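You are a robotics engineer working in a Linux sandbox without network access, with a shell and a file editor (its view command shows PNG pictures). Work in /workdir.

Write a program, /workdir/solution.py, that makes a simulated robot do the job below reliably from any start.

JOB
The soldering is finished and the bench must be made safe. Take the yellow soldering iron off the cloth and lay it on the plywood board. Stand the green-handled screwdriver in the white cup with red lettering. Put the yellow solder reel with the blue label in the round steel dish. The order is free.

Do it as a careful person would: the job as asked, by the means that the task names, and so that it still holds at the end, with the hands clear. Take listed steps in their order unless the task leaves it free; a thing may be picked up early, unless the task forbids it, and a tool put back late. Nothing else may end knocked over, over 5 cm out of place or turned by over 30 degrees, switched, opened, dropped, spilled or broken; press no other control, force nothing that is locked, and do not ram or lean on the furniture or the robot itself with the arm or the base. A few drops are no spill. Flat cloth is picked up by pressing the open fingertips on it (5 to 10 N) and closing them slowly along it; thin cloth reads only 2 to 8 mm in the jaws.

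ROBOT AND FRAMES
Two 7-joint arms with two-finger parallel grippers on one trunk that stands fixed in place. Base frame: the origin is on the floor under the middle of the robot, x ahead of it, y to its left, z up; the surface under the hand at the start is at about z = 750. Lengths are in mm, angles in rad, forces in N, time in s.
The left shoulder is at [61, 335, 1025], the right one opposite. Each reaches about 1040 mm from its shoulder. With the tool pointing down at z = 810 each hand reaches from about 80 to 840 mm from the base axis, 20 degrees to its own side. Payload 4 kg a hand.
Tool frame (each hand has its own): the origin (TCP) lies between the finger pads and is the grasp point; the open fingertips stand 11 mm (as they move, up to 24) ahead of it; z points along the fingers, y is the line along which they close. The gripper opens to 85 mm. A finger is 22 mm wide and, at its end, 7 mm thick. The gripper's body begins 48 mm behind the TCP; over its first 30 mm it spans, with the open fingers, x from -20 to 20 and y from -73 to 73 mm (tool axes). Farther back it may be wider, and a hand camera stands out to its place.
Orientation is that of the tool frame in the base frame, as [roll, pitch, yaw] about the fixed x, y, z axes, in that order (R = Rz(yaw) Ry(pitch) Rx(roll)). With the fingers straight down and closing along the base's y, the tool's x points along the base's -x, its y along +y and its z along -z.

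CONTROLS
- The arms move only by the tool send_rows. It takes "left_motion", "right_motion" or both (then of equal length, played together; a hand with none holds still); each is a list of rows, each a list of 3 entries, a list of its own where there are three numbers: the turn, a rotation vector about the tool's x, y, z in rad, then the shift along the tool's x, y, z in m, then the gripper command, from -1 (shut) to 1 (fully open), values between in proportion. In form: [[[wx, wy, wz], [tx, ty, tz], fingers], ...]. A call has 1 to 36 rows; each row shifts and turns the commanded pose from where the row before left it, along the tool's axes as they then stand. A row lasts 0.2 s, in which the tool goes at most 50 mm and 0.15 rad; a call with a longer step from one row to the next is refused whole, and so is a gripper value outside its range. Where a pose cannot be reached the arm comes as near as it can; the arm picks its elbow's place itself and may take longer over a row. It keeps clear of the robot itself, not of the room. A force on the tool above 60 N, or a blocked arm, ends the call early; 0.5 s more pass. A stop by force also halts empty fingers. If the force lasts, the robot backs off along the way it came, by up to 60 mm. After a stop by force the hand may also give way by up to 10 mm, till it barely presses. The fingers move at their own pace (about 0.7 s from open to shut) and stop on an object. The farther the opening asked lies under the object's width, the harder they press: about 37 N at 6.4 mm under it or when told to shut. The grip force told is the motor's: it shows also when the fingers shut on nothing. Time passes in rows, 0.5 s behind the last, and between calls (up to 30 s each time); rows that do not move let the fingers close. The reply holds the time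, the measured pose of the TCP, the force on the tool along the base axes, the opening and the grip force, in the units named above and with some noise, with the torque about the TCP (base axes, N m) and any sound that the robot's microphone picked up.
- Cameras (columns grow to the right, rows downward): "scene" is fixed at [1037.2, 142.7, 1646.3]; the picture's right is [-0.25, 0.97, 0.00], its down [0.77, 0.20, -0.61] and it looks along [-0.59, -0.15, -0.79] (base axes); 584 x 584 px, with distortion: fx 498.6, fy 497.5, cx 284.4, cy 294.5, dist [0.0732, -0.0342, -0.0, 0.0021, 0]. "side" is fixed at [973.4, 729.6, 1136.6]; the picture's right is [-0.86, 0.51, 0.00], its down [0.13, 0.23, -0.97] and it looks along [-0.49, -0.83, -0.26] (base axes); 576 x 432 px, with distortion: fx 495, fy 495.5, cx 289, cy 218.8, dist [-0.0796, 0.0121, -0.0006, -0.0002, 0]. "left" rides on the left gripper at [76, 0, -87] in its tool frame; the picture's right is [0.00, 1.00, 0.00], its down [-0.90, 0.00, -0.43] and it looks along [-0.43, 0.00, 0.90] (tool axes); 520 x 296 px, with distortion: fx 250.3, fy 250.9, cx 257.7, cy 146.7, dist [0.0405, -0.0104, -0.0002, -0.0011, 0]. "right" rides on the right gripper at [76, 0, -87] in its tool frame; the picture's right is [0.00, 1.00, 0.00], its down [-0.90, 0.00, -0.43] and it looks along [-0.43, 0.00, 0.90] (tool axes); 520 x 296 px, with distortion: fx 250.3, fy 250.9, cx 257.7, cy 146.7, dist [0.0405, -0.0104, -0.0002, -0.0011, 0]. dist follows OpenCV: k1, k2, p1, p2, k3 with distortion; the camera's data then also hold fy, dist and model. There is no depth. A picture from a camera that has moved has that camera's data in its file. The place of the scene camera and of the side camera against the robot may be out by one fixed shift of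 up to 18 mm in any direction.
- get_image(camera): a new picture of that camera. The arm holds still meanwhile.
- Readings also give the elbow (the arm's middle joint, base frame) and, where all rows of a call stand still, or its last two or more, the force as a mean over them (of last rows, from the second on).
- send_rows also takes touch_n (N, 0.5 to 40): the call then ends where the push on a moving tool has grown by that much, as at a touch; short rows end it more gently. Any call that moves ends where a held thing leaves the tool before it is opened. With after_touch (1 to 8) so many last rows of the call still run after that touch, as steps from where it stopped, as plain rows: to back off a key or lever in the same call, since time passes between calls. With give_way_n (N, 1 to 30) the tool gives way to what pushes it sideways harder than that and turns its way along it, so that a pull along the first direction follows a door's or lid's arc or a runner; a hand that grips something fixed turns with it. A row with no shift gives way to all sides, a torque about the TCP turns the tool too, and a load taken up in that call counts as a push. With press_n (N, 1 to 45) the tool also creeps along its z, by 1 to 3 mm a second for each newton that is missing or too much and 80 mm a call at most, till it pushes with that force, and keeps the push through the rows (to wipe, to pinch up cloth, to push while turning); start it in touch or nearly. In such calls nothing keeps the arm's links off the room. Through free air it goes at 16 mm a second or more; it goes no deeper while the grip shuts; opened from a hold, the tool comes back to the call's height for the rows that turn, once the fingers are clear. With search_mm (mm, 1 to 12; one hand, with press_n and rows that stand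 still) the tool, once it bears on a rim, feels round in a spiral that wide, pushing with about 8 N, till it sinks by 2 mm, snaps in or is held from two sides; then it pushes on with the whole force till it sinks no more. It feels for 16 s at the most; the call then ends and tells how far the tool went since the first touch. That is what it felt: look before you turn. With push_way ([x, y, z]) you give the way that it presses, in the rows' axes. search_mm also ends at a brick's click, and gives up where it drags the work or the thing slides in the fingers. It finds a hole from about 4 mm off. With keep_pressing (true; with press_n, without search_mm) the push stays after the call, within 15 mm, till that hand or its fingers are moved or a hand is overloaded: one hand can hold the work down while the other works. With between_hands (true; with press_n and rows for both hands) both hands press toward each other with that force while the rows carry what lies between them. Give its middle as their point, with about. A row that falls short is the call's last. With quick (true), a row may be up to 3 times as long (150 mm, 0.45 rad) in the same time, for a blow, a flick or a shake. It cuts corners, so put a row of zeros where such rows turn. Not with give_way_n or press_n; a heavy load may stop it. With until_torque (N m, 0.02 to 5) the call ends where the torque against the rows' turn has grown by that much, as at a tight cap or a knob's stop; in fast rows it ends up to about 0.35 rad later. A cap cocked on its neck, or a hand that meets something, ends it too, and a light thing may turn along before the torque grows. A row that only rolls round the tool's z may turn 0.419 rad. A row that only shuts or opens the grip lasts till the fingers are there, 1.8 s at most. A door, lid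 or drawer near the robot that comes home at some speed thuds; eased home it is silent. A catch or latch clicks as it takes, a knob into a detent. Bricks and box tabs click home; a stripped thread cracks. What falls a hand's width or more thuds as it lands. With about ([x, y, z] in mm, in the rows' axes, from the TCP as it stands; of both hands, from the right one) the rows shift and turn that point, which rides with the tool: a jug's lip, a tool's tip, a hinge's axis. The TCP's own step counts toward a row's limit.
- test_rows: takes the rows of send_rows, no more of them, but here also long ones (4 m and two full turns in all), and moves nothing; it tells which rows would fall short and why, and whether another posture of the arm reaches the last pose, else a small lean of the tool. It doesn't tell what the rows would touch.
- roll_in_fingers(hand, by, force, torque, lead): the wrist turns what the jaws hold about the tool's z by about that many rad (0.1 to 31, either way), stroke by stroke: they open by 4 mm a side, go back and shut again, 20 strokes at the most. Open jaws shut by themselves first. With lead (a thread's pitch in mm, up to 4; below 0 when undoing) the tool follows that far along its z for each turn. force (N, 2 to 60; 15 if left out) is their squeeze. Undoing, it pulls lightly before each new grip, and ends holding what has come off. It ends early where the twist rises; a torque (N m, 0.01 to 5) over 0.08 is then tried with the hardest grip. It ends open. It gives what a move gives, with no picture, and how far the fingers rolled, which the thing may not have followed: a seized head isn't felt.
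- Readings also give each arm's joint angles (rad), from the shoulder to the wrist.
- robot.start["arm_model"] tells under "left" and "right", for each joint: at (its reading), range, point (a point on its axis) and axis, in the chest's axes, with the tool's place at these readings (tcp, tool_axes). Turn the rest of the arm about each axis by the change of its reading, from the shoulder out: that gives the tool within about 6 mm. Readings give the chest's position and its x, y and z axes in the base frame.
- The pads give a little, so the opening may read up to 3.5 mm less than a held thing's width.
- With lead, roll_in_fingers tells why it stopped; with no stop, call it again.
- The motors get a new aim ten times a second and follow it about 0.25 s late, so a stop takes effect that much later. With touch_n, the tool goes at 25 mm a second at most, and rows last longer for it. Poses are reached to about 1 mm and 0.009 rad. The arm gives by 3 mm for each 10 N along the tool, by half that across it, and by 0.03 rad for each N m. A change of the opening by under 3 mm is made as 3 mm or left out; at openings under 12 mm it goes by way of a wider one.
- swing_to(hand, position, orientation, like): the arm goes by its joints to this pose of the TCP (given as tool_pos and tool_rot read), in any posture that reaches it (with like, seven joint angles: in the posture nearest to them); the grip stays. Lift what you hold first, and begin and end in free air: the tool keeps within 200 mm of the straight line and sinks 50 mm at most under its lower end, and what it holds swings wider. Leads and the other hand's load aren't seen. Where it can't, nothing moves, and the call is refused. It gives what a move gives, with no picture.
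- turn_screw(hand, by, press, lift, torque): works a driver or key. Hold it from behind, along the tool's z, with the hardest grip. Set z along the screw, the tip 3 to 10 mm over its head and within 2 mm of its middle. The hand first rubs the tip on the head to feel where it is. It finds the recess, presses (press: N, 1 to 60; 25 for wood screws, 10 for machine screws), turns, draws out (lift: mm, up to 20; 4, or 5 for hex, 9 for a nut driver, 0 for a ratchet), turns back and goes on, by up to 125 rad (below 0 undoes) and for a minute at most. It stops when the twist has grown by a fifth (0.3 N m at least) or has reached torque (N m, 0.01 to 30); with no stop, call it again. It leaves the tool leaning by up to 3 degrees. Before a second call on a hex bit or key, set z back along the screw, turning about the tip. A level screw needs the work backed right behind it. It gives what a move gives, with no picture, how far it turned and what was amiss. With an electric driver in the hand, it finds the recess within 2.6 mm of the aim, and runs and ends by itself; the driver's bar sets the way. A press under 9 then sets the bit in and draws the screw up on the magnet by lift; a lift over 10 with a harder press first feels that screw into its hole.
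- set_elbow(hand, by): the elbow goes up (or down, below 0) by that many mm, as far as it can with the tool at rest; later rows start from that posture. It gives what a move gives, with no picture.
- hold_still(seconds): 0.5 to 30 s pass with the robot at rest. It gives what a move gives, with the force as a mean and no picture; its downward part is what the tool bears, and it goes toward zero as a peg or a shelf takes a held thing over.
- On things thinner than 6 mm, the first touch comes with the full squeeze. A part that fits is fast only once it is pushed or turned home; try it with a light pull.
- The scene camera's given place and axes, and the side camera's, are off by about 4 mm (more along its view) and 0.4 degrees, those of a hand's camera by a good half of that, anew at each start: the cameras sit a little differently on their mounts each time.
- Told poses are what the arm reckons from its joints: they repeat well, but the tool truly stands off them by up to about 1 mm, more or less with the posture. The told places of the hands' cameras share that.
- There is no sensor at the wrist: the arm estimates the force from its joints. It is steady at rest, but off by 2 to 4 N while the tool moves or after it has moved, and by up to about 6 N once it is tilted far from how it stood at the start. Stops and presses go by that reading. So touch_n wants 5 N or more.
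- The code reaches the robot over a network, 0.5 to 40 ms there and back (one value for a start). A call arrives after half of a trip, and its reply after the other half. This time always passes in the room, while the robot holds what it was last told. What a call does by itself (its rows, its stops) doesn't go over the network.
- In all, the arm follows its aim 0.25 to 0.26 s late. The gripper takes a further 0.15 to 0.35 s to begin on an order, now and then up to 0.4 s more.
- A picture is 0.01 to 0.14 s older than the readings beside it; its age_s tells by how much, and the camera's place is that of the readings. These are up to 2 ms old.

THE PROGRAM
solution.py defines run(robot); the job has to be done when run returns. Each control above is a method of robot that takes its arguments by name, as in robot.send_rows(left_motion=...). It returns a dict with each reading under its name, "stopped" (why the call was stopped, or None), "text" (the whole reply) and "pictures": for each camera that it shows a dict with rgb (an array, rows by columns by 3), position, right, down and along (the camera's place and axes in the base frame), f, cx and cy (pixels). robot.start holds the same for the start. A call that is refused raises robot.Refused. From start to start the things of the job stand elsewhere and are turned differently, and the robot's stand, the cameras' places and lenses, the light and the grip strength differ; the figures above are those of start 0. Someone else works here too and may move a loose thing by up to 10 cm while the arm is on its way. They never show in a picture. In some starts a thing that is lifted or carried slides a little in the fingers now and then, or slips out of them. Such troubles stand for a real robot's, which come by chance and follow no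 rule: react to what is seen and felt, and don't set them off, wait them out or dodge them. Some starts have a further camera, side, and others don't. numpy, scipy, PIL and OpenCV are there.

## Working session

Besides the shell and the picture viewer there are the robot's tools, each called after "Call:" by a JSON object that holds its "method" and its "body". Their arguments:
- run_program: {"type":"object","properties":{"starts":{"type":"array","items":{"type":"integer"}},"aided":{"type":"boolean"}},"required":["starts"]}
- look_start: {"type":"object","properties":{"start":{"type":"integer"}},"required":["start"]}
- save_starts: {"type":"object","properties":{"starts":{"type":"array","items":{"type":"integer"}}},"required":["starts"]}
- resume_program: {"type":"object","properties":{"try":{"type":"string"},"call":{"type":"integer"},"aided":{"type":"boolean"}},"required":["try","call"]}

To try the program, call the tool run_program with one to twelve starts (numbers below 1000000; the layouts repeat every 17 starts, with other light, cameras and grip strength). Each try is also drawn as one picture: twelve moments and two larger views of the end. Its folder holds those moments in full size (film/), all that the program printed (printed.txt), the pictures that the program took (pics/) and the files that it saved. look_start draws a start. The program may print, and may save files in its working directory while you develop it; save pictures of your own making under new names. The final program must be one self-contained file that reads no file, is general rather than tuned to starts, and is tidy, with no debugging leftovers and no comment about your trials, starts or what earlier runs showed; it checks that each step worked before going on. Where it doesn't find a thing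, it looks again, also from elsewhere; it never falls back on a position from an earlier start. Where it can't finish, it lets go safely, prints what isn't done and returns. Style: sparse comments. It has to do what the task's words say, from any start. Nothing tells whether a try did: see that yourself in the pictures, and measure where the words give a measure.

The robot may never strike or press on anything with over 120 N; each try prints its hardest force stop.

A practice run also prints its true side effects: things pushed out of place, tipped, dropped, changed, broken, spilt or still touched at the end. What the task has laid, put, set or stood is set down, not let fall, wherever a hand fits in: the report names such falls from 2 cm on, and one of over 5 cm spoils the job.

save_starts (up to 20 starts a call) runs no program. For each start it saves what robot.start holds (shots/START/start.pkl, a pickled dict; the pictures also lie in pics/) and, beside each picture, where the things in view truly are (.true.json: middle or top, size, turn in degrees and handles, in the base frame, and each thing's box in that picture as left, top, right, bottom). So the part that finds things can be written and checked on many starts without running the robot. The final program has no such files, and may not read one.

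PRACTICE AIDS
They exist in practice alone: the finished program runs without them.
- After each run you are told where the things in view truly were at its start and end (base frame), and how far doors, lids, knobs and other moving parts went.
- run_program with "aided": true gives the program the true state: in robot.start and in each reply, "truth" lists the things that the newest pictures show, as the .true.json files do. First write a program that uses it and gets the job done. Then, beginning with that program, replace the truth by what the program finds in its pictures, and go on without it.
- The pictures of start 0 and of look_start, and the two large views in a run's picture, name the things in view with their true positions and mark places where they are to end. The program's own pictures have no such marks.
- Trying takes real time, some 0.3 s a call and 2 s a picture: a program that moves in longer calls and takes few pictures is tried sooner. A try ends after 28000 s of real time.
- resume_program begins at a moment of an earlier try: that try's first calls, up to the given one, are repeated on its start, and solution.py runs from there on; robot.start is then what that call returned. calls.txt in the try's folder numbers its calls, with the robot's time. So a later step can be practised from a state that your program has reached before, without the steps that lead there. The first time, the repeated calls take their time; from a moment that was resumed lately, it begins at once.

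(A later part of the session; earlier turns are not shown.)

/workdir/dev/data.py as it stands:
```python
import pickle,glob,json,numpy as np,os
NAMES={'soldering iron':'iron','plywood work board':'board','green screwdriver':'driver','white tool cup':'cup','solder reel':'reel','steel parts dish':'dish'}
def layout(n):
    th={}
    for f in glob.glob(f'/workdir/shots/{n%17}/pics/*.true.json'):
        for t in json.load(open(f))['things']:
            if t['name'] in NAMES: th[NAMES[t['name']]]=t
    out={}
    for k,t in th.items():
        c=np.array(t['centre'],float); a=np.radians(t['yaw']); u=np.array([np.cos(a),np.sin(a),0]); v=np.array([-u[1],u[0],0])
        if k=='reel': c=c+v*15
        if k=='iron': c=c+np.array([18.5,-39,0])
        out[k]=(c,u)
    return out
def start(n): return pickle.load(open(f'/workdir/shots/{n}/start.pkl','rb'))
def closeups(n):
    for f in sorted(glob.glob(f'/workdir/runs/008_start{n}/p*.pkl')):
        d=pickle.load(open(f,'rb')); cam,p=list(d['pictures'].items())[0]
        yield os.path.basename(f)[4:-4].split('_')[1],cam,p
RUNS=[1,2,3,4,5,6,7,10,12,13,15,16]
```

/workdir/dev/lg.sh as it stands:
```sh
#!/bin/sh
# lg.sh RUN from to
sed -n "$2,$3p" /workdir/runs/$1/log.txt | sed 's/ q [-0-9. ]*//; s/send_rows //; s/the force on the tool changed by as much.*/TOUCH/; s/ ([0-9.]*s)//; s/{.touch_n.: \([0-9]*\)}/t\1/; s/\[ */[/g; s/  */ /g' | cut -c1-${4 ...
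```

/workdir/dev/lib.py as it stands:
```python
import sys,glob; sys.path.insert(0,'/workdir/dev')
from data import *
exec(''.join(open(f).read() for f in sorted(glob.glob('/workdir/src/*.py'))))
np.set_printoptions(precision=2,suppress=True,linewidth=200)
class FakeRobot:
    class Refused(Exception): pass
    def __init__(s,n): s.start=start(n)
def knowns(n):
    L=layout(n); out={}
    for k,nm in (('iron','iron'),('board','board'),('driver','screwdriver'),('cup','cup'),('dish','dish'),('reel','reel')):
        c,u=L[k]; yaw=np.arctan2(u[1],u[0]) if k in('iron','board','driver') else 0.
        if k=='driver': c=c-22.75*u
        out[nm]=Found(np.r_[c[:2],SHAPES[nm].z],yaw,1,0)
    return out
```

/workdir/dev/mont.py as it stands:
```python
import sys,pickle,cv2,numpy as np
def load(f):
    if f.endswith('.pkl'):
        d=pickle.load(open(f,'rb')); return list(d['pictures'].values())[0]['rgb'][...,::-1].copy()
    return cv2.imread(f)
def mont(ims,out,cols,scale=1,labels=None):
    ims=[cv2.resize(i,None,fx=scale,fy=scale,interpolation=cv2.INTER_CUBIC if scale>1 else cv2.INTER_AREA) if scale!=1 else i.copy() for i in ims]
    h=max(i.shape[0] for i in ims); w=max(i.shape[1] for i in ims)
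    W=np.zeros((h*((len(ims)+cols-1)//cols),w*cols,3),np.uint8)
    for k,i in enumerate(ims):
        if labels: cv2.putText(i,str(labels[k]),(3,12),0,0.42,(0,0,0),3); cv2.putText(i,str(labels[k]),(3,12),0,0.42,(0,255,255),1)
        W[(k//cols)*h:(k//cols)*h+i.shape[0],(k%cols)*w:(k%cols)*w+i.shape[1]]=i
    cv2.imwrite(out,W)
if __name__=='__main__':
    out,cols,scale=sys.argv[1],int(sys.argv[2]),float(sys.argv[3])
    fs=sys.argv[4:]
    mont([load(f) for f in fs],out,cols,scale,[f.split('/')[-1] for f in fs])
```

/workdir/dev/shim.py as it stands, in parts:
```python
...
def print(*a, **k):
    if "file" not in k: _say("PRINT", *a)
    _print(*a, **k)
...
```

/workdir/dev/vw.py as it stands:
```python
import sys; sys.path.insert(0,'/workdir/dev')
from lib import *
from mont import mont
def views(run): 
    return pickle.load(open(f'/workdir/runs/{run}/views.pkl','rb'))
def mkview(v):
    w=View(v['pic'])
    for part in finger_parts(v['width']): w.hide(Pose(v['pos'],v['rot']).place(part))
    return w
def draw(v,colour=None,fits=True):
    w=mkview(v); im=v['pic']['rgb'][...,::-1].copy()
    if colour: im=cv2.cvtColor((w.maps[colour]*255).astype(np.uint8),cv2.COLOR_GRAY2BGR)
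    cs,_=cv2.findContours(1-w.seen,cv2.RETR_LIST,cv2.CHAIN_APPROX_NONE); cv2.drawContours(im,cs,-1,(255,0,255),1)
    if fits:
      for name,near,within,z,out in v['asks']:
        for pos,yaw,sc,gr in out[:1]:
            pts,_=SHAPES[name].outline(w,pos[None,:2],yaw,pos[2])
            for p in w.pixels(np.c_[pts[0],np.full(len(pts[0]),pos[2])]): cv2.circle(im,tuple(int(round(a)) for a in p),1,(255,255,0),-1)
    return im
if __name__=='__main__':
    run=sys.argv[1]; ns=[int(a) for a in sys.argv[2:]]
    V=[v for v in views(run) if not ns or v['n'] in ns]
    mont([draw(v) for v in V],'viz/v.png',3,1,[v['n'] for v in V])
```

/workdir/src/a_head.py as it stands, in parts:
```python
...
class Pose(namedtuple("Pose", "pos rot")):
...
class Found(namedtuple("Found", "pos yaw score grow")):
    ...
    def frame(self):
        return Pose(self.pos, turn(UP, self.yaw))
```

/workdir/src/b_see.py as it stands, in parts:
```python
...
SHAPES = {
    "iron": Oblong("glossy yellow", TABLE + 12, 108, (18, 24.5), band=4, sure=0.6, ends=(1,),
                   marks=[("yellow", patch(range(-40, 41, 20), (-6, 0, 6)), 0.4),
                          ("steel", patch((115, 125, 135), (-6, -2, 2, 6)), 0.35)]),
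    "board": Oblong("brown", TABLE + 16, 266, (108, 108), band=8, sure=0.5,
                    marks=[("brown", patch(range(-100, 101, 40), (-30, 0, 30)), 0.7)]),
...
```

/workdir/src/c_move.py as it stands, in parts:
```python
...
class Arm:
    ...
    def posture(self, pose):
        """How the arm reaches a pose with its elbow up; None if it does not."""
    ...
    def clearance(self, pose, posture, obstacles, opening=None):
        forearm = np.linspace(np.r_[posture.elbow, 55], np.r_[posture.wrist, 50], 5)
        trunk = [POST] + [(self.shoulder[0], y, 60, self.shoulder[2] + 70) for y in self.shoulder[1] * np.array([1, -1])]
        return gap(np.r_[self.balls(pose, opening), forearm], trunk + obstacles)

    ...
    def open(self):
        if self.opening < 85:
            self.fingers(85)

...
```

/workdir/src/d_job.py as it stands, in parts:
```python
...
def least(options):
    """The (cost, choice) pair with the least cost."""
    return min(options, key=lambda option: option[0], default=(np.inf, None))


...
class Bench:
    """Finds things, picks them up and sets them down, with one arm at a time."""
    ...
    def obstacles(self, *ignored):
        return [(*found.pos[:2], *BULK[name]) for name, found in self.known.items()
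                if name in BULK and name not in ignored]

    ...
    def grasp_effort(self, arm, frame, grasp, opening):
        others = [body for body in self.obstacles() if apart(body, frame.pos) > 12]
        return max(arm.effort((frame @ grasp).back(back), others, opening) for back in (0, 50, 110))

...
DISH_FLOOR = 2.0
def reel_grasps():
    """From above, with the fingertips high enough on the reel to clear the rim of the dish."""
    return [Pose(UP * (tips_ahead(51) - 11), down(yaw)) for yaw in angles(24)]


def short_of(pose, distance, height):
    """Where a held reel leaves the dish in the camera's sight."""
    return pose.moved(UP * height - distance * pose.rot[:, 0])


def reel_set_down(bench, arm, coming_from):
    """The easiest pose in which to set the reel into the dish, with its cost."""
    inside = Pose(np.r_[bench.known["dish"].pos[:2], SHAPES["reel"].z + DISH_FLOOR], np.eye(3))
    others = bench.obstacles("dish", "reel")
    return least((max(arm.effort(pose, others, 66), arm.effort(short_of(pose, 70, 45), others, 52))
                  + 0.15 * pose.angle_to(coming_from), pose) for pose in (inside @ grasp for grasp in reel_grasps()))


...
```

View /workdir/viz/v.png

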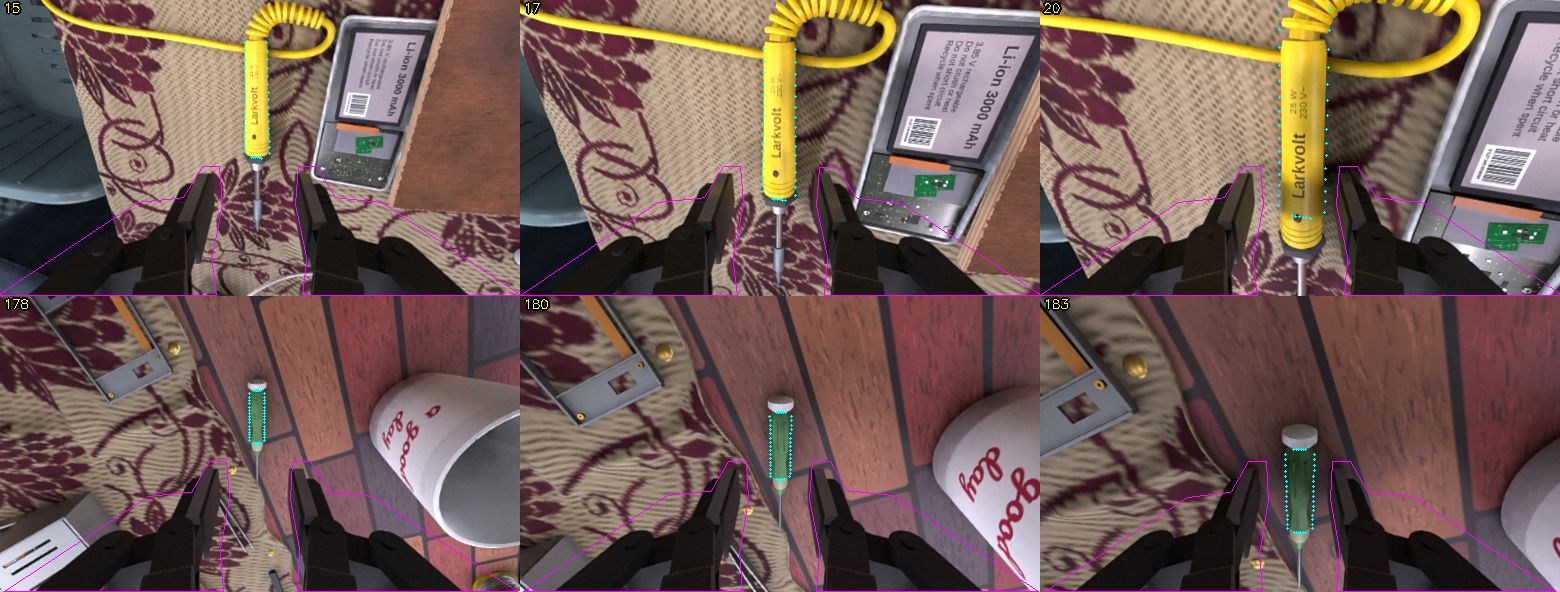

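```bash
cd /workdir && python3 - <<'E'
import sys; sys.path.insert(0,'/workdir/dev')
from vw import *
V={v['n']:v for v in views('011_start12')}
mont([draw(V[17],'glossy yellow'),draw(V[20],'glossy yellow'),draw(V[183],'green')],'viz/v.png',3,1,[17,20,183])
np.set_printoptions(precision=2,suppress=True)
for n,reel,dish in ((12,(240,164),(429,360)),(5,(275,300),(394,393)),(13,(450,530),(291,307))):
    b=Bench(FakeRobot(n)); K=knowns(n); b.known=dict(cup=K['cup'],reel=K['reel'],dish=K['dish'])
    for arm in b.arms:
        c,g=least((b.grasp_effort(arm,K['reel'].frame,g,76),g) for g in reel_grasps())
        print(n,arm.side,'pick',c,'set',reel_set_down(b,arm,g)[0])
        if arm.side=='left':
            inside = Pose(np.r_[K["dish"].pos[:2], SHAPES["reel"].z + DISH_FLOOR], np.eye(3))
            for g in reel_grasps()[::6]:
                for p in (inside@g,short_of(inside@g,70,45),K['reel'].frame@g):
                    po=arm.posture(p); print('   ',p.pos,None if po is None else (po.joints,round(arm.clearance(p,po,b.obstacles('dish','reel'),66))))
E
for s in 7 13; do grep -B4 "iron has moved" runs/011_start$s/log.txt | grep see | cut -c1-90; done
```

```text
12 left pick inf set 0.6368042440980662
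    [429.   361.   788.04] (array([-0.09,  0.57,  0.  ,  2.12,  0.  ,  0.46,  0.09]), 224)
    [359.   361.   833.04] (array([-0.11,  0.36,  0.  ,  2.29,  0.  ,  0.5 ,  0.11]), 172)
    [238.96 164.85 786.04] None
    [429.   361.   788.04] (array([-0.09,  0.57,  0.  ,  2.12,  0.  ,  0.46, -1.48]), 224)
    [429.   291.   833.04] (array([ 0.1 ,  0.46,  0.  ,  2.08,  0.  ,  0.6 , -1.67]), 227)
    [238.96 164.85 786.04] None
    [429.   361.   788.04] None
    [499.   361.   833.04] None
    [238.96 164.85 786.04] None
    [429.   361.   788.04] (array([-0.09,  0.57,  0.  ,  2.12,  0.  ,  0.46,  1.66]), 224)
    [429.   431.   833.04] (array([-0.28,  0.48,  0.  ,  2.04,  0.  ,  0.62,  1.85]), 234)
    [238.96 164.85 786.04] None
12 right pick 0.0 set inf
5 left pick inf set 0.9007006290432805
    [394.   393.   788.04] (array([-0.2 ,  0.53,  0.  ,  2.21,  0.  ,  0.4 ,  0.2 ]), 205)
    [324.   393.   833.04] (array([-0.25,  0.31,  0.  ,  2.38,  0.  ,  0.45,  0.25]), 145)
    [274.61 305.44 786.04] None
    [394.   393.   788.04] (array([-0.2 ,  0.53,  0.  ,  2.21,  0.  ,  0.4 , -1.37]), 205)
    [394.   323.   833.04] (array([ 0.01,  0.41,  0.  ,  2.19,  0.  ,  0.55, -1.59]), 199)
    [274.61 305.44 786.04] None
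    [394.   393.   788.04] (array([-0.2 ,  0.53,  0.  ,  2.21,  0.  ,  0.4 , -2.95]), 171)
    [464.   393.   833.04] (array([-0.16,  0.52,  0.  ,  1.95,  0.  ,  0.67, -2.98]), 240)
    [274.61 305.44 786.04] None
    [394.   393.   788.04] (array([-0.2 ,  0.53,  0.  ,  2.21,  0.  ,  0.4 ,  1.77]), 205)
    [394.   463.   833.04] (array([-0.39,  0.45,  0.  ,  2.11,  0.  ,  0.59,  1.96]), 222)
    [274.61 305.44 786.04] None
5 right pick 0.006120991706792066 set inf
13 left pick 0.23426552672284834 set inf
    [291.   307.   788.04] None
    [221.   307.   833.04] None
    [444.88 502.33 786.04] (array([-0.41,  0.64,  0.  ,  1.94,  0.  ,  0.56,  0.41]), 253)
    [291.   307.   788.04] None
    [291.   237.   833.04] (array([ 0.4 ,  0.29,  0.  ,  2.43,  0.  ,  0.43, -1.98]), 123)
    [444.88 502.33 786.04] (array([-0.41,  0.64,  0.  ,  1.94,  0.  ,  0.56, -1.16]), 253)
    [291.   307.   788.04] None
    [361.   307.   833.04] None
    [444.88 502.33 786.04] (array([-0.41,  0.64,  0.  ,  1.94,  0.  ,  0.56, -2.73]), 253)
    [291.   307.   788.04] None
    [291.   377.   833.04] (array([-0.18,  0.26,  0.  ,  2.47,  0.  ,  0.41,  1.75]), 103)
    [444.88 502.33 786.04] (array([-0.41,  0.64,  0.  ,  1.94,  0.  ,  0.56,  1.98]), 253)
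13 right pick inf set 0.039695755416983516
 174.5    see 80 iron [674.7 -28.7]@89 s0.81 g-0.2 (0.3s)
 192.0    see 91 iron [674.8  -9.7]@90 s0.94 g0.7 (0.3s)
 198.5    see 94 iron [674.7 -28.8]@89 s0.90 g-0.2 (0.3s)
 216.2    see 105 iron [675.  -10.1]@90 s0.94 g0.7 (0.3s)
 222.5    see 108 iron [675. -28.]@89 s0.83 g-0.2 (0.2s)
  54.5    see 21 iron [826.7 130.8]@91 s0.95 g0.6 (0.2s)
  60.5    see 24 iron [826.4 110. ]@90 s0.83 g-0.6 (0.2s)
```

View /workdir/viz/v.png

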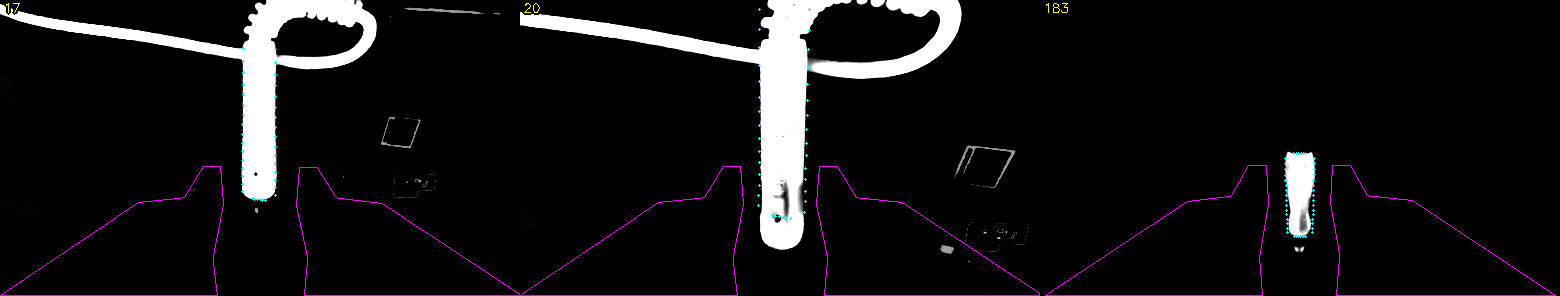

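```bash
cd /workdir && n=$(grep -n "== put_reel" runs/011_start8/log.txt | head -1 | cut -d: -f1); dev/lg.sh 011_start8 $n $((n+100)) 130 | grep -v "== back_off\|-> back_off" | head -75
```

```text
 78.5 == put_reel
 78.5 see fixed dish [545.7 -361.5]@0 s0.55 g-0.3 [829.1 411.7]@-0 s0.53 g-0.2 [366.7 16.6]@0 s0.48 g-3.3
 78.5 see 4 dish [332.1 -95.5]@0 s0.85 g1.9 [370.4 14. ]@-0 s0.71 g-2.3 [741.1 495.5]@-0 s0.49 g0.5
 78.5 see 5 dish [542.9 -373.1]@-0 s0.58 g1.5 [512.4 -561.4]@0 s0.56 g1.1 [799.7 -148.1]@-0 s0.55 g-0.5
 82.9 #33 left 10 [349. 25.4 932.2] F [0.3 -0.3 1.8] w 85.2
 82.9 see 34 dish [371.1 11.9]@0 s0.98 g-0.4
 82.9 see fixed reel [768.2 -75.5]@0 s0.25 g-1.0 [404.8 393.2]@0 s0.11 g-1.4
 82.9 see 4 reel [402.5 389.9]@0 s0.78 g-1.9
 82.9 see 5 reel
 86.7 #35 left 12 [382.8 402.3 941.8] F [-2.1 0.9 1.5] w 85.2
 86.7 see 36 reel [403. 388.9]@0 s0.91 g-1.0
 88.2 #37 left 4 [402.9 388.5 896. ] F [-0.2 1. 1.8] w 85.2
 89.3 #38 left 1 [402.8 388.5 896. ] F [-0.3 1.1 1.8] w 75.9
 89.3 see 39 reel [403.7 388.3]@0 s0.89 g-1.0
 92.6 #40 left 13 t8 [404.1 388.3 830.5] F [-2.2 0.9 0.4] w 75.9
 92.6 #41 TRUE reel[399, 375, 763]@173t0
 92.6 see 41 reel [398.2 362.8]@0 s0.93 g-1.0
 92.6 PRINT put_reel: the reel has moved
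 94.8 #42 left 8 [404.2 387.7 931.2] F [-1.7 1. 0.1] w 75.9
 94.8 == -> put_reel 
 94.8 == put_reel
 96.1 #43 left 1 [404.2 387.8 931.1] F [-1.8 0.9 0.4] w 84.9
 97.2 #44 left 3 [376.6 374.4 943.1] F [-0.9 0.6 -0.7] w 84.9
 97.2 #45 TRUE reel[386, 320, 763]@172t0
 97.2 see 45 reel [382.6 305.5]@0 s0.88 g-0.9
 99.0 #46 left 5 [383.2 305.1 896.1] F [-0.9 1.7 -0.2] w 84.9
 100.1 #47 left 1 [383. 305.9 896.4] F [-1.9 0. 1. ] w 75.9
 100.1 see 48 reel [382.9 303.9]@0 s0.92 g-1.0
 103.6 #49 left 14 t8 [383.1 304.2 830.1] F [-1.2 2.1 2.6] w 75.9
 103.6 see 50 reel [383.5 303. ]@0 s0.90 g-1.1
 104.8 #51 left 3 t8 [383.8 303.1 818.6] F [-1. 0.4 2.8] w 75.9
 106.8 #52 left 7 t8 [384. 303.2 785.2] F [-2.2 0.2 2.5] w 75.9
 106.8 see 53 reel [384.5 302.2]@0 s0.92 g-1.4
 108.8 #54 left 1 [384.3 303.3 785.7] F [-2.1 0.8 2.6] w 51.6
 110.3 #55 left 5 [383.4 303.1 820.9] F [-2.2 0.5 -1.2] w 51.6
 113.7 #56 left 14 [336.6 72.5 832.1] F [-1.4 0.8 -0.7] w 51.6
 113.7 #57 TRUE reel[346, 85, 810]@142t0
 113.7 see 57 dish [370.1 12.8]@0 s0.99 g-0.8
 114.8 #58 left 2 [346. 54. 817.4] F [-2.9 2.5 -0.3] w 51.6
 114.8 #59 TRUE reel[355, 67, 795]@142t0
 114.8 see 59 dish [370.5 12.2]@0 s0.97 g-1.1
 114.8 see 59 reel [344.9 51.7]@0 s0.66 g-1.5
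 116.4 #60 left 5 [370.7 15. 810.3] F [-2. 0.8 -0.8] w 51.6
 119.0 #61 left 15 t6 [372. 14.2 791. ] F [-1.1 1.2 3.5] w 51.6stopped in row 10 (left hand): TOUCH
 120.1 #62 left 1 [371.9 14.2 791. ] F [-1.1 1.2 3.1] w 63.6
 122.2 #63 left 8 [371.9 14.2 891.5] F [-1.5 0.9 0.2] w 63.6
 122.2 == -> put_reel 
 122.2 == reel_is_in_dish
 123.5 #64 left 1 [371.9 14.1 891.4] F [-1.5 0.9 0.3] w 85.2
 124.8 #65 left 4 [358.2 34.2 931.6] F [-2.2 1.6 -0.2] w 85.2
 124.8 #66 TRUE reel[381, 27, 768]@142t0 dish[372, 15, 757]@-81t0
 124.8 see 66 reel [369.5 16. ]@0 s0.89 g-0.5
 124.8 see 66 dish [331.2 -101. ]@0 s0.70 g0.9
 124.8 == -> reel_is_in_dish False
 124.8 == put_reel
 126.2 #67 left 3 [360.2 33.8 944.1] F [-1.3 0.7 0. ] w 85.2
 126.2 see 68 reel [369.4 16.2]@0 s0.93 g-0.5
 126.2 PRINT put_reel: no arm has a clear way to it
 126.2 == -> put_reel 
 126.2 == put_reel
 127.5 #69 left 3 [358.2 37.6 942.8] F [-1. 1.2 0.8] w 85.2
 127.5 see 70 reel [369.5 16.3]@0 s0.91 g-0.6
 127.5 PRINT put_reel: no arm has a clear way to it
 127.5 == -> put_reel 
 127.5 == put_reel
 128.9 #71 left 3 [356.9 36.5 944. ] F [-0.8 1.1 0.2] w 85.2
 128.9 see 72 reel [369.3 16. ]@0 s0.92 g-0.5
 128.9 PRINT put_reel: no arm has a clear way to it
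 128.9 == -> put_reel 
 128.9 == put_reel
 130.3 #73 left 3 [357.4 37.7 943.8] F [-1.6 1.1 1.2] w 85.2
 130.3 see 74 reel [369.4 15.8]@0 s0.89 g-0.5
 130.3 PRINT put_reel: no arm has a clear way to it
 130.3 == -> put_reel 
 130.3 == put_reel
```

```bash
cd /workdir && n=$(grep -n "== stand_screw" runs/011_start8/log.txt | head -1 | cut -d: -f1); dev/lg.sh 011_start8 $n $((n+42)) 130 | grep -v "== back_off\|-> back_off" | head -40; grep -h inhand runs/011_*/log.txt | cut -c10- | awk 'NR%3==1'
```

```text
 135.7 == stand_screwdriver
 137.7 #83 left 6 [315.9 -95. 1022.1] F [-1.4 1.6 1.4] w 85.2
 137.7 see 84 cup [327.3 -115. ]@0 s0.99 g-0.2
 137.7 see fixed screwdriver [284.9 50.4]@145 s0.86 g-1.3 [731.4 121.7]@32 s0.39 g0.5
 137.7 see 4 screwdriver [292. 45.8]@140 s0.90 g-0.7 [197.4 85.8]@115 s0.11 g-0.0
 137.7 see 5 screwdriver [641.5 -480.4]@163 s0.28 g-0.2 [723.1 -481.9]@162 s0.22 g-4.2
 140.4 #85 left 7 [279.1 67.4 925.5] F [-2. 1.8 -0.5] w 85.2
 140.4 see 86 screwdriver [289.2 43. ]@146 s0.95 g-1.1
 141.6 #87 left 2 [279. 67.3 964.7] F [-2.5 1.7 0.1] w 85.2
 145.7 #88 swing_to left 0 [329.5 480.3 1109.9] F [-0.2 0.6 1.6] w 85.2
 153.3 #89 right 35 [288.3 43.5 885.9] F [0.2 -0.6 0.3] w 85.2
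 154.6 #90 right 1 [288.8 44.1 886.6] F [-0.3 -0.9 0.2] w 35.7
 154.6 see 91 screwdriver [290.1 39.9]@147 s0.99 g-0.4
 158.1 #92 right 14 t8 [289.4 40.1 819.6] F [0. -0.9 0.7] w 35.7
 158.1 see 93 screwdriver [291.4 39.8]@147 s1.00 g-0.1
 159.4 #94 right 3 t8 [291.3 40.3 806. ] F [-0.7 -0.2 1.5] w 35.7
 163.5 #95 right 20 t6 [291.8 40. 773. ] F [0.1 -1.1 2.5] w 36.0stopped in row 18 (right hand): TOUCH
 163.5 see 96 screwdriver [292.9 38.8]@147 s0.99 g0.1
 164.9 #97 right 1 [291.8 39.6 774.4] F [-0.1 -2.2 3.3] w 14.1
 166.5 #98 right 5 [292.4 39.5 808.1] F [1.5 -1.3 -1.4] w 14.1
 168.3 #99 right 6 [322.3 105.6 804.2] F [1. -1.8 0.6] w 14.1
 172.1 #100 right 20 t6 [323.4 104.3 774.5] F [-0.5 -2. 1.1] w 14.1stopped in row 16 (right hand): TOUCH
 173.2 #101 right 1 [323.4 104.2 774.5] F [-0.6 -1.6 0.4] w 27.6
 175.4 #102 right 8 [323.2 104. 874. ] F [-0.6 -1.1 0.7] w 27.6
 176.9 #103 right 1 [323.3 104. 874.3] F [-0.3 -1.5 0.6] w 84.9
 178.3 #104 right 4 [336.1 82.4 924.7] F [1.1 0. 0.5] w 84.9
 178.3 #105 TRUE screwdriver[312, 127, 756]@118t9
 178.3 see 105 screwdriver [319.9 104.5]@118 s1.00 g-0.2
 180.6 #106 right 8 [353.8 37.9 871.9] F [0.7 -1.6 1.2] w 84.9
 182.1 #107 right 1 [354.2 37.7 872. ] F [0.9 -1.5 0.9] w 36.0
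 182.1 see 108 screwdriver [319. 105.8]@118 s0.99 g-0.3
 185.6 #109 right 14 t8 [338.8 67.9 815.2] F [-0.4 -1.2 -0.1] w 36.0
 185.6 see 110 screwdriver [320.1 105.6]@118 s1.00 g0.1
 186.8 #111 right 3 t8 [337.7 74.7 805.1] F [1.3 -2.6 1.4] w 36.0
 190.8 #112 right 21 t6 [329.2 88.9 775.4] F [0.5 -1.8 2. ] w 36.0stopped in row 17 (right hand): TOUCH
 190.8 see 113 screwdriver [320.7 104.7]@117 s1.00 g0.1
 192.2 #114 right 1 [329.1 88.6 776.5] F [0.3 -1.9 4.3] w 14.1
 193.8 #115 right 5 [328.7 88.8 810.7] F [-0.2 -1.7 -0.6] w 14.1
 193.8 PRINT stand_screwdriver: no arm has a clear way to it
 195.4 #116 right 5 [329.3 89. 856.2] F [-0.2 -1.2 0. ] w 14.1
 inhand 96 droop 0 [27.8 -0.1 38.7] [26.8  0.4 36.6]
 inhand 82 droop 5 [31.7  0.3 37. ] [33.7 -0.  39.7]
 inhand 103 droop 1 [26.9 -0.  38.6] [26.8 -0.6 38.9]
 inhand 112 droop 1 [26.2 -0.  36.4] [25.5  0.4 38.9]
 inhand 139 droop 1 [26.   0.1 36.6] [25.5  0.6 38.8]
 inhand 100 droop 1 [28.  -1.  37.8] [27.9 -0.9 39.9]
 inhand 107 droop 3 [24.7 -0.1 38.7] [26.4 -0.5 39.8]
 inhand 76 droop 0 [25.3  0.1 37.4] [25.5 -0.5 39. ]
 inhand 123 droop 3 [24.  -0.3 38.8] [25.6 -0.8 40.1]
 inhand 202 droop 0 [25.3  0.  36.1] [25.8  0.5 37.3]
 inhand 89 droop 4 [23.9  0.2 39.9] [27.8  0.8 39.4]
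```

```bash
cd /workdir && python3 - <<'E'
import sys; sys.path.insert(0,'/workdir/dev')
from vw import *
V={v['n']:v for v in views('011_start8')}
mont([draw(V[34]),draw(V[59]),draw(V[66]),draw(V[34],'grey'),draw(V[59],'grey'),draw(V[66],'grey')],'viz/v.png',3,1,[34,59,66]*2)
b=Bench(FakeRobot(0)); print(b.arms[0].limits,b.arms[0].hand,b.arms[0].upper,b.arms[0].fore)
E
for s in 1 2 4 6 7 9 10 11; do echo "$s: $(grep -A40 '== put_reel' runs/011_start$s/log.txt | grep -E ' w (4[5-9]|5[0-9])' | sed 's/ q .*//' | awk '{print}' | grep -E "left 1  |right 1  |touch_n': 6" | sed 's/.*\[\(.*\)\] F.*w/\1 w/' | tr '\n' '|')"; done
```

```text
[3.05 2.2  3.05 2.53 3.05 2.04 3.05] 309.50006462034867 420.7735970804252 314.35007555271875
1: 444.8 352.9 785.9 w 51.6|392.2 194.2 791.1 w 51.6|
2: 422.4 390.5 785.8 w 51.7|404.5 161.  791.3 w 51.7|
4: 257.5 210.2 786.7 w 51.6|444.2 -81.9 791.9 w 51.6|
6: 284.9  95.7 787.8 w 51.7|283.9  92.9 787.8 w 51.2|391.9  33.7 791.8 w 51.2|
7: 382.8 235.8 786.5 w 51.3|355.9 141.5 791.9 w 51.3|
9: 394.7 324.9 785.7 w 51.6|331.4 184.2 791.  w 51.6|
10: 355.3 134.3 786.  w 51.6|398.9 -90.1 791.3 w 51.6|
11: 282.3  85.2 785.9 w 51.6|281.1 -64.8 791.2 w 51.6|
```

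View /workdir/viz/v.png

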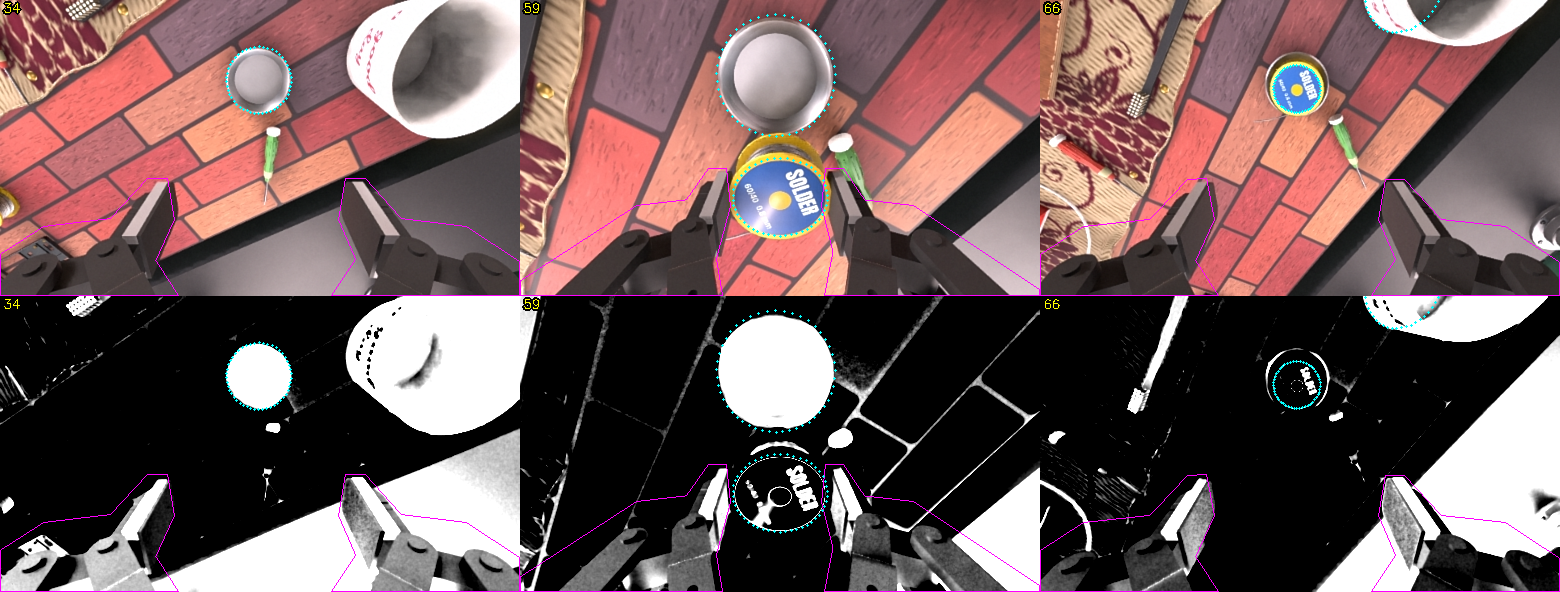

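```bash
cd /workdir && python3 - <<'E'
import json,glob
seen={}
for f in glob.glob('shots/13/pics/*.true.json')+glob.glob('shots/30/pics/*.true.json'):
    d=json.load(open(f)); d=d if isinstance(d,list) else d.get('things',d)
    for t in d:
        seen[t['name']]=t
for n,t in sorted(seen.items(),key=lambda kv:(kv[1].get('centre') or kv[1].get('top'))[0]):
    print(n,t.get('centre') or t.get('top'),t.get('size'),t.get('yaw'),t.get('foot_top_z'))
E
sed -n 1,40p dev/lib.py
```

```text
green screwdriver [255.0, 131.0, 756.0] [112.0, 16.0, 16.0] 124.0 [746.0, 766.0]
white tool cup [259.0, -21.0, 803.0] [96.0, 94.0, 105.0] -117.0 [750.0, 855.0]
steel parts dish [291.0, 307.0, 757.0] [66.0, 64.0, 14.0] -24.0 [750.0, 764.0]
dark phone mid-frame [300.0, 500.0, 753.0] [132.0, 66.0, 6.0] 90.0 [750.0, 755.0]
flux tin [330.0, -300.0, 760.0] [63.0, 63.0, 21.0] 90.0 [750.0, 771.0]
solder reel [448.0, 517.0, 763.0] [52.0, 82.0, 26.0] 168.0 [750.0, 776.0]
black board brush [505.0, 115.0, 758.0] [140.0, 12.0, 16.0] 87.0 [750.0, 766.0]
steel tweezers [514.0, -60.0, 754.0] [120.0, 6.0, 9.0] 93.0 [750.0, 759.0]
tweezers leg [520.0, -70.0, 754.0] None None None
red screwdriver [525.0, 275.0, 756.0] [112.0, 16.0, 16.0] 160.0 [745.0, 767.0]
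pale phone mid-frame [540.0, -280.0, 753.0] [132.0, 66.0, 6.0] 95.0 [750.0, 755.0]
red glue box [625.0, 460.0, 810.0] [130.0, 75.0, 36.0] 95.0 [792.0, 828.0]
red tool kit box [640.0, 452.0, 771.0] [170.0, 120.0, 42.0] 84.0 [750.0, 792.0]
plywood work board [644.0, 80.0, 761.0] [266.0, 108.0, 9.0] 90.0 [750.0, 772.0]
white usb cable [674.0, 490.0, 754.0] None None None
iron stand [733.0, -103.0, 792.0] [68.0, 178.0, 85.0] 90.0 [750.0, 835.0]
soldering iron [804.0, 165.0, 762.0] [228.0, 62.0, 24.0] 90.0 [748.0, 777.0]
import sys,glob; sys.path.insert(0,'/workdir/dev')
from data import *
exec(''.join(open(f).read() for f in sorted(glob.glob('/workdir/src/*.py'))))
np.set_printoptions(precision=2,suppress=True,linewidth=200)
class FakeRobot:
    class Refused(Exception): pass
    def __init__(s,n): s.start=start(n)
def knowns(n):
    L=layout(n); out={}
    for k,nm in (('iron','iron'),('board','board'),('driver','screwdriver'),('cup','cup'),('dish','dish'),('reel','reel')):
        c,u=L[k]; yaw=np.arctan2(u[1],u[0]) if k in('iron','board','driver') else 0.
        if k=='driver': c=c-22.75*u
        out[nm]=Found(np.r_[c[:2],SHAPES[nm].z],yaw,1,0)
    return out
```

```bash
cd /workdir && n=$(grep -n "== lay_iron" runs/011_start7/log.txt | head -1 | cut -d: -f1); dev/lg.sh 011_start7 $((n+3)) $((n+98)) 125 | grep -v "== back_off\|-> back_off\|see [0-9] \|see fixed" | cut -c1-120
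```

```text
 33.0 #8 left 10 [635.6 32.7 1023. ] F [-0.7 2.9 1.8] w 85.1
 37.5 #10 left 7 [755. 81.7 919.5] F [-1.1 -0.4 -0.9] w 85.1
 37.5 see 11 iron [822.8 74.6]@90 s0.94 g0.4
 42.3 #12 left 19 [787.6 93.2 884.6] F [0.7 -2.2 2. ] w 85.1
 44.1 #13 left 1 [787.7 93.4 884.5] F [1.1 -2.2 2.2] w 42.5
 44.1 see 14 iron [823.4 76. ]@91 s0.94 g0.9
 47.9 #15 left 14 t8 [805.8 94.9 821.4] F [-0.3 0. 0.6] w 42.5
 47.9 see 16 iron [823.5 78.4]@91 s0.93 g0.9
 49.3 #17 left 3 t8 [809.7 97.8 809.7] F [-1.7 0.4 0.7] w 42.5
 53.3 #18 left 27 t6 [819. 97.2 782. ] F [-0.3 -0.2 3.6] w 42.5stopped in row 17 (left hand): TOUCH
 53.3 see 19 iron [823.4 82.6]@91 s0.78 g0.5
 55.7 #20 left 8 {'press_n': 10} [819.2 97.3 781.9] F [-2.8 0.7 9.5] w 42.5
 56.8 #21 left 1 [818.9 97.1 777. ] F [-2.7 0.5 5.2] w 26.8
 58.9 #22 left 8 {'press_n': 10} [819.3 96.8 776.8] F [-4.2 0.8 8.6] w 26.8
 60.0 #23 left 1 [820.5 96.7 776.7] F [-3.9 1.1 8.2] w 22.4
 61.5 #24 left 5 [818. 97.2 796.4] F [-0.4 -0.9 -0.3] w 22.4
 64.9 #25 left 14 [675.7 20.2 836.7] F [15.5 13.9 15.2] w 24.4
 67.2 #26 left 9 [669.2 5.8 1026.6] F [-0.3 -0.1 -1.2] w 22.9
 69.4 #27 swing_to left 0 [658.5 5.7 1045.8] F [-0.3 0.2 -1.6] w 22.9
 73.1 #28 left 16 [659.5 6.6 819.6] F [1.1 1.3 3.1] w 22.0
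 78.0 #29 left 21 t6 [660. 6.4 788.7] F [1.2 1.3 2.1] w 22.0stopped in row 21 (left hand): TOUCH
 79.0 #30 left 1 [658.8 6.7 787.6] F [-0.2 2. 0.7] w 31.9
 81.2 #31 left 8 [630.5 6.4 883.5] F [0.5 0.1 0.4] w 31.9
 81.2 == -> lay_iron 
 81.2 == iron_is_on_board
 82.5 #32 left 1 [630.6 5.9 884.1] F [-0.2 0.6 1.7] w 85.1
 86.0 #33 left 15 [638.8 32.4 1021.3] F [-0.5 -0.1 1.4] w 85.1
 86.0 #34 TRUE iron[656, 26, 763]@88t5 board[577, 38, 754]@76t0
 86.0 see 34 board [582.9 37.7]@77 s0.78 g0.2
 87.6 #35 left 4 [576.4 39.9 1023.3] F [-0.1 1.6 2.4] w 85.1
 87.6 see 36 board [581.3 38.1]@77 s0.79 g0.1
 87.6 see 36 iron [652.5 -80.9]@-14 s0.50 g-2.3
 87.6 == -> iron_is_on_board False
 87.6 == lay_iron
 89.2 #37 left 3 [576.1 39.2 1021.6] F [-0.3 1.6 2.1] w 85.1
 89.2 see 38 board [581.5 38.9]@77 s0.82 g0.2
 92.9 #39 swing_to left 0 [329.6 480. 1110.1] F [-0.1 0.9 1.7] w 85.1
 96.9 #40 right 17 [649.6 -56. 929.5] F [0.5 0.6 -1.3] w 85.1
 96.9 see 41 iron [677.6 -11. ]@88 s0.93 g0.8
 100.5 #42 right 14 [654.3 -10.9 929.3] F [-0.6 -0.2 -1.6] w 85.1
 100.5 see 43 iron [673.1 -11.7]@87 s0.85 g0.8
 101.8 #44 right 2 [654.5 -11.2 965.1] F [-0.3 0.8 -0.7] w 85.1
 105.6 #45 swing_to right 0 [329.6 -480.1 1110.2] F [0.2 1.4 -0.2] w 85.1
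 111.5 #46 left 27 [674.1 7.8 886.9] F [-0.3 -0.6 2.2] w 85.1
 112.8 #47 left 1 [674.4 8.1 887.5] F [-0.9 -0.6 1.2] w 41.6
 112.8 see 48 iron [673.9 -12.4]@88 s0.94 g0.8
 116.2 #49 left 13 t8 [674.6 6.4 823.4] F [-0.8 1.7 2.6] w 41.6
 116.2 see 50 iron [673.7 -9.7]@88 s0.91 g0.7
 117.5 #51 left 3 t8 [674.1 9.9 811.5] F [0.2 2.2 1.3] w 41.6
 122.5 #52 left 27 t6 [675.5 9.6 778.5] F [-0.7 0.4 1.6] w 41.6stopped in row 22 (left hand): TOUCH
 122.5 see 53 iron [673.5 -5.9]@88 s0.82 g0.6
 124.8 #54 left 8 {'press_n': 10} [675.7 9.5 778.2] F [-1.8 1.4 10.7] w 42.0
 126.0 #55 left 1 [671. 9.2 779.7] F [-8.8 4.7 14.1] w 28.4
 128.1 #56 left 8 {'press_n': 10} [671.1 9.2 779.8] F [-7.4 3.8 10.2] w 28.4
 129.2 #57 left 1 [672.3 8.1 781.1] F [-6.9 1.6 9.7] w 22.4
 130.7 #58 left 5 [674.3 9.6 798.5] F [-0.4 1.9 0.3] w 22.4
 133.0 #59 left 9 [593.7 10.4 824.1] F [2.3 -1.6 1. ] w 22.4
 134.5 #60 set_elbow left 0 {'by': 27.07332171044436} [593.3 9.9 823.9] F [3.2 -0.2 1.6] w 22.4
 139.2 #61 left 21 t6 [593.8 10.4 787.6] F [0. -1.7 1.3] w 22.4
 139.2 PRINT lay_iron: nothing took the load
 141.5 #62 left 9 [671.6 7.6 861.8] F [0.8 1.6 0.2] w 22.4
 148.6 #63 left 36 t6 [672.1 7.7 781.5] F [1.2 0.7 2.6] w 22.4stopped in row 33 (left hand): TOUCH
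 149.5 #64 left 1 [671. 8.3 781.2] F [1. 0.1 1.7] w 32.8
 151.7 #65 left 8 [671.7 8.3 881.1] F [-0.6 0.4 0.8] w 32.8
 151.7 == -> lay_iron 
 151.7 == iron_is_on_board
 153.2 #66 left 1 [671.7 8.2 881.1] F [-0.3 0.7 0.3] w 84.7
 156.2 #67 left 12 [576.1 42.2 1021.8] F [0.5 1.3 0.3] w 84.7
 156.2 #68 TRUE iron[656, 25, 763]@90t6
 156.2 see 68 board [582. 38.]@77 s0.79 g0.8
 156.2 see 68 iron [674.7 -5.7]@-87 s0.49 g1.6
 156.2 == -> iron_is_on_board False
 156.2 == lay_iron
 157.8 #69 left 3 [576.3 42.2 1021.5] F [0.9 0.2 0.8] w 84.7
 157.8 see 70 board [582. 37.5]@77 s0.81 g0.8
 159.8 #71 left 6 [649.2 1.3 929.8] F [0.1 -0.7 1.1] w 84.7
 159.8 see 72 iron [674.6 -13.5]@89 s0.94 g1.1
 163.1 #73 left 12 [675. 5.1 891.1] F [-0.7 0. 0.4] w 84.7
 164.6 #74 left 1 [675. 4.7 890.5] F [-0.5 0.3 -0.3] w 41.6
 164.6 see 75 iron [674.7 -12. ]@90 s0.94 g0.9
 168.3 #76 left 14 t8 [674.8 7.2 824.4] F [-0.6 1. 2.1] w 41.6
 168.3 see 77 iron [674.6 -9.4]@90 s0.95 g0.8
 169.7 #78 left 3 t8 [674.7 10. 811.2] F [0.6 0.6 2.2] w 41.6
 174.5 #79 left 27 t6 [675.6 9.1 778.4] F [-0.3 1.2 3.1] w 41.6stopped in row 21 (left hand): TOUCH
 174.5 #80 TRUE iron[656, 25, 763]@90t5
 174.5 see 80 iron [674.7 -28.7]@89 s0.81 g-0.2
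 174.5 PRINT lay_iron: the iron has moved
 176.9 #81 left 8 [674.4 9.6 877.7] F [-1.8 1.3 -0.8] w 41.6
```

```bash
cd /workdir && n=$(grep -n "no longer in sight" runs/011_start13/log.txt | head -1 | cut -d: -f1); dev/lg.sh 011_start13 $((n-14)) $((n+14)) 125 | grep -v "== back_off\|-> back_off\|see [0-9] \|see fixed" | cut -c1-120
```

```text
 188.5 #101 set_elbow right 0 {'by': 31.223952226894426} [353.6 125.5 872.2] F [-0.9 -2.1 0.6] w 85.1
 190.0 #102 right 1 [353.6 125.5 872.3] F [-1.1 -2.3 0.6] w 36.3
 190.0 see 103 screwdriver [296.9 176.7]@139 s0.98 g-0.5
 193.4 #104 right 14 t8 [328.6 148.7 815.2] F [0. -1.9 1.6] w 36.3
 193.4 see 105 screwdriver [297.6 176.6]@139 s1.00 g-0.3
 194.6 #106 right 3 t8 [324.7 153.4 805. ] F [0.1 -2.2 0.6] w 36.3
 199.0 #107 right 21 t6 [311.8 165.2 774.9] F [-0.3 -2.6 2.2] w 36.3stopped in row 19 (right hand): TOUCH
 199.0 see 108 screwdriver [298.3 176.4]@139 s1.00 g-0.2
 200.2 #109 right 1 [311.6 165.1 776.1] F [-1.3 -3.1 3. ] w 14.4
 201.7 #110 right 5 [311.8 164.6 810. ] F [-0.7 -1.2 0.6] w 14.4
 208.3 #111 right 30 [312.8 -49.8 980.9] F [0.1 -0.8 0.9] w 14.4
 208.3 #112 TRUE screwdriver[302, -44, 936]@-36t81
 208.3 inhand 112 droop 1 [26.2 -0. 36.4] [25.5 0.4 38.9]
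 208.3 see 112 cup [354. 93.2]@0 s0.22 g0.0
 208.3 PRINT stand_screwdriver: the cup is no longer in sight
 215.0 #113 right 30 [312.5 164.8 854.9] F [-1.4 -2.3 1.3] w 14.4
 222.1 #114 right 35 t6 [311.9 165.9 776.1] F [-0.6 -3.4 1.4] w 14.4stopped in row 33 (right hand): TOUCH
 223.2 #115 right 1 [311.9 166. 776.1] F [-0.6 -2.8 0.9] w 24.8
 225.4 #116 right 8 [349.1 133.3 863. ] F [0. -2.8 -0.6] w 24.8
 225.4 == -> stand_screwdriver 
 225.4 == screwdriver_is_in_cup
 225.4 == -> screwdriver_is_in_cup False
 225.4 == stand_screwdriver
 227.1 #117 right 1 [349. 133.2 863. ] F [-0.2 -2.4 -0.2] w 85.1
 229.9 #118 right 11 [268.4 -39.5 1022.8] F [-1.2 -0.9 -0.6] w 85.1
 229.9 #119 TRUE screwdriver[280, 193, 756]@138t9
 229.9 see 119 cup [325.9 -79.8]@-0 s1.00 g-0.9
```

```bash
cd /workdir && ls runs/011_start7/film; sed -n 20,30p runs/011_start7/calls.txt | cut -c1-200; grep "#2[4-7] " runs/011_start7/log.txt | cut -c1-200; for s in 1 2 4 5 6 8 9 10 11 13; do grep -A60 "== lay_iron" runs/011_start$s/log.txt | grep " w 2[1-4]" | sed -n 3p | cut -c1-150; done; python3 - <<'E'
import sys; sys.path.insert(0,'/workdir/dev')
from vw import *
V={v['n']:v for v in views('011_start7')}
print(sorted(V)[:12])
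mont([draw(V[n]) for n in (9,19,34)],'viz/v.png',3,1,[9,19,34])
E
```

```text
00_0s.png
01_27s.png
02_48s.png
03_73s.png
04_100s.png
05_125s.png
06_158s.png
07_188s.png
08_235s.png
09_290s.png
10_342s.png
11_401s.png
20 55.7 s send_rows
21 56.8 s send_rows
22 58.9 s send_rows
23 60.0 s send_rows
24 61.5 s send_rows
25 64.9 s send_rows
26 67.2 s send_rows
27 69.4 s swing_to
28 73.1 s send_rows
29 78.0 s send_rows
30 79.0 s send_rows
  61.5 #24 send_rows left 5  [818.   97.2 796.4] F [-0.4 -0.9 -0.3] w 22.4 q 0.23 1.32 -0.57 0.46 0.70 1.19 1.05 
  64.9 #25 send_rows left 14  [675.7  20.2 836.7] F [15.5 13.9 15.2] w 24.4 q 0.32 0.96 -0.50 1.18 0.78 0.91 0.52 
  67.2 #26 send_rows left 9  [ 669.2    5.8 1026.6] F [-0.3 -0.1 -1.2] w 22.9 q 0.36 0.86 -0.59 0.73 0.62 1.43 0.83 
  69.4 #27 swing_to left 0  [ 658.5    5.7 1045.8] F [-0.3  0.2 -1.6] w 22.9 q 0.56 0.78 -0.02 0.74 0.17 1.40 0.99 
  75.9 #29 send_rows left 13  [659.3  17.7 820.2] F [ 0.3 -1.5  0.1] w 22.3 q 0.43 0.95 -0.22 1.15 0.40 0.89 0.79 
  78.8 #29 send_rows left 13  [657.3  68.2 819.7] F [-1.5  2.1 -1.6] w 22.5 q 0.25 0.92 -0.43 1.28 0.62 0.85 0.70 
  83.7 #35 send_rows left 14  [652.4  19.3 819.1] F [ 0.9  0.2 -1.2] w 22.8 q 0.53 0.91 -0.05 1.22 0.28 0.80 0.79 
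  65.2 #26 send_rows left 16  [656.3  71.5 819.3] F [ 0.8 -1.  -0.9] w 22.2 q 0.32 0.91 -0.26 1.23 0.39 0.86 0.86 
  82.3 #35 send_rows left 14  [658.4   4.2 819.8] F [ 0.3  1.5 -1.3] w 22.8 q 0.39 0.97 -0.38 1.16 0.61 0.90 0.63 
  64.8 #25 send_rows left 13  [654.1  19.2 821.7] F [ 0.9  2.4 -1.2] w 22.5 q 0.26 1.00 -0.63 1.20 0.85 0.97 0.50 
  66.0 #26 send_rows left 14  [656.2  72.4 820.4] F [ 1.7 -1.4 -2.2] w 22.4 q 0.30 0.92 -0.30 1.24 0.44 0.88 0.82 
  68.3 #30 send_rows left 14  [703.5  18.8 821.5] F [0.3 0.4 0. ] w 22.8 q 0.51 0.94 -0.07 1.20 0.44 0.68 0.73 
  67.5 #26 send_rows left 14  [654.8  19.6 820.7] F [ 0.9 -1.4 -0.7] w 22.8 q 0.32 0.96 -0.48 1.22 0.72 0.90 0.57 
  96.9 #44 send_rows left 13  [659.9  75.4 820.7] F [ 1.8  3.5 -0.9] w 22.6 q 0.27 0.93 -0.36 1.23 0.49 0.89 0.80 
[4, 5, 7, 9, 11, 14, 16, 19, 34, 36, 38, 41]
```

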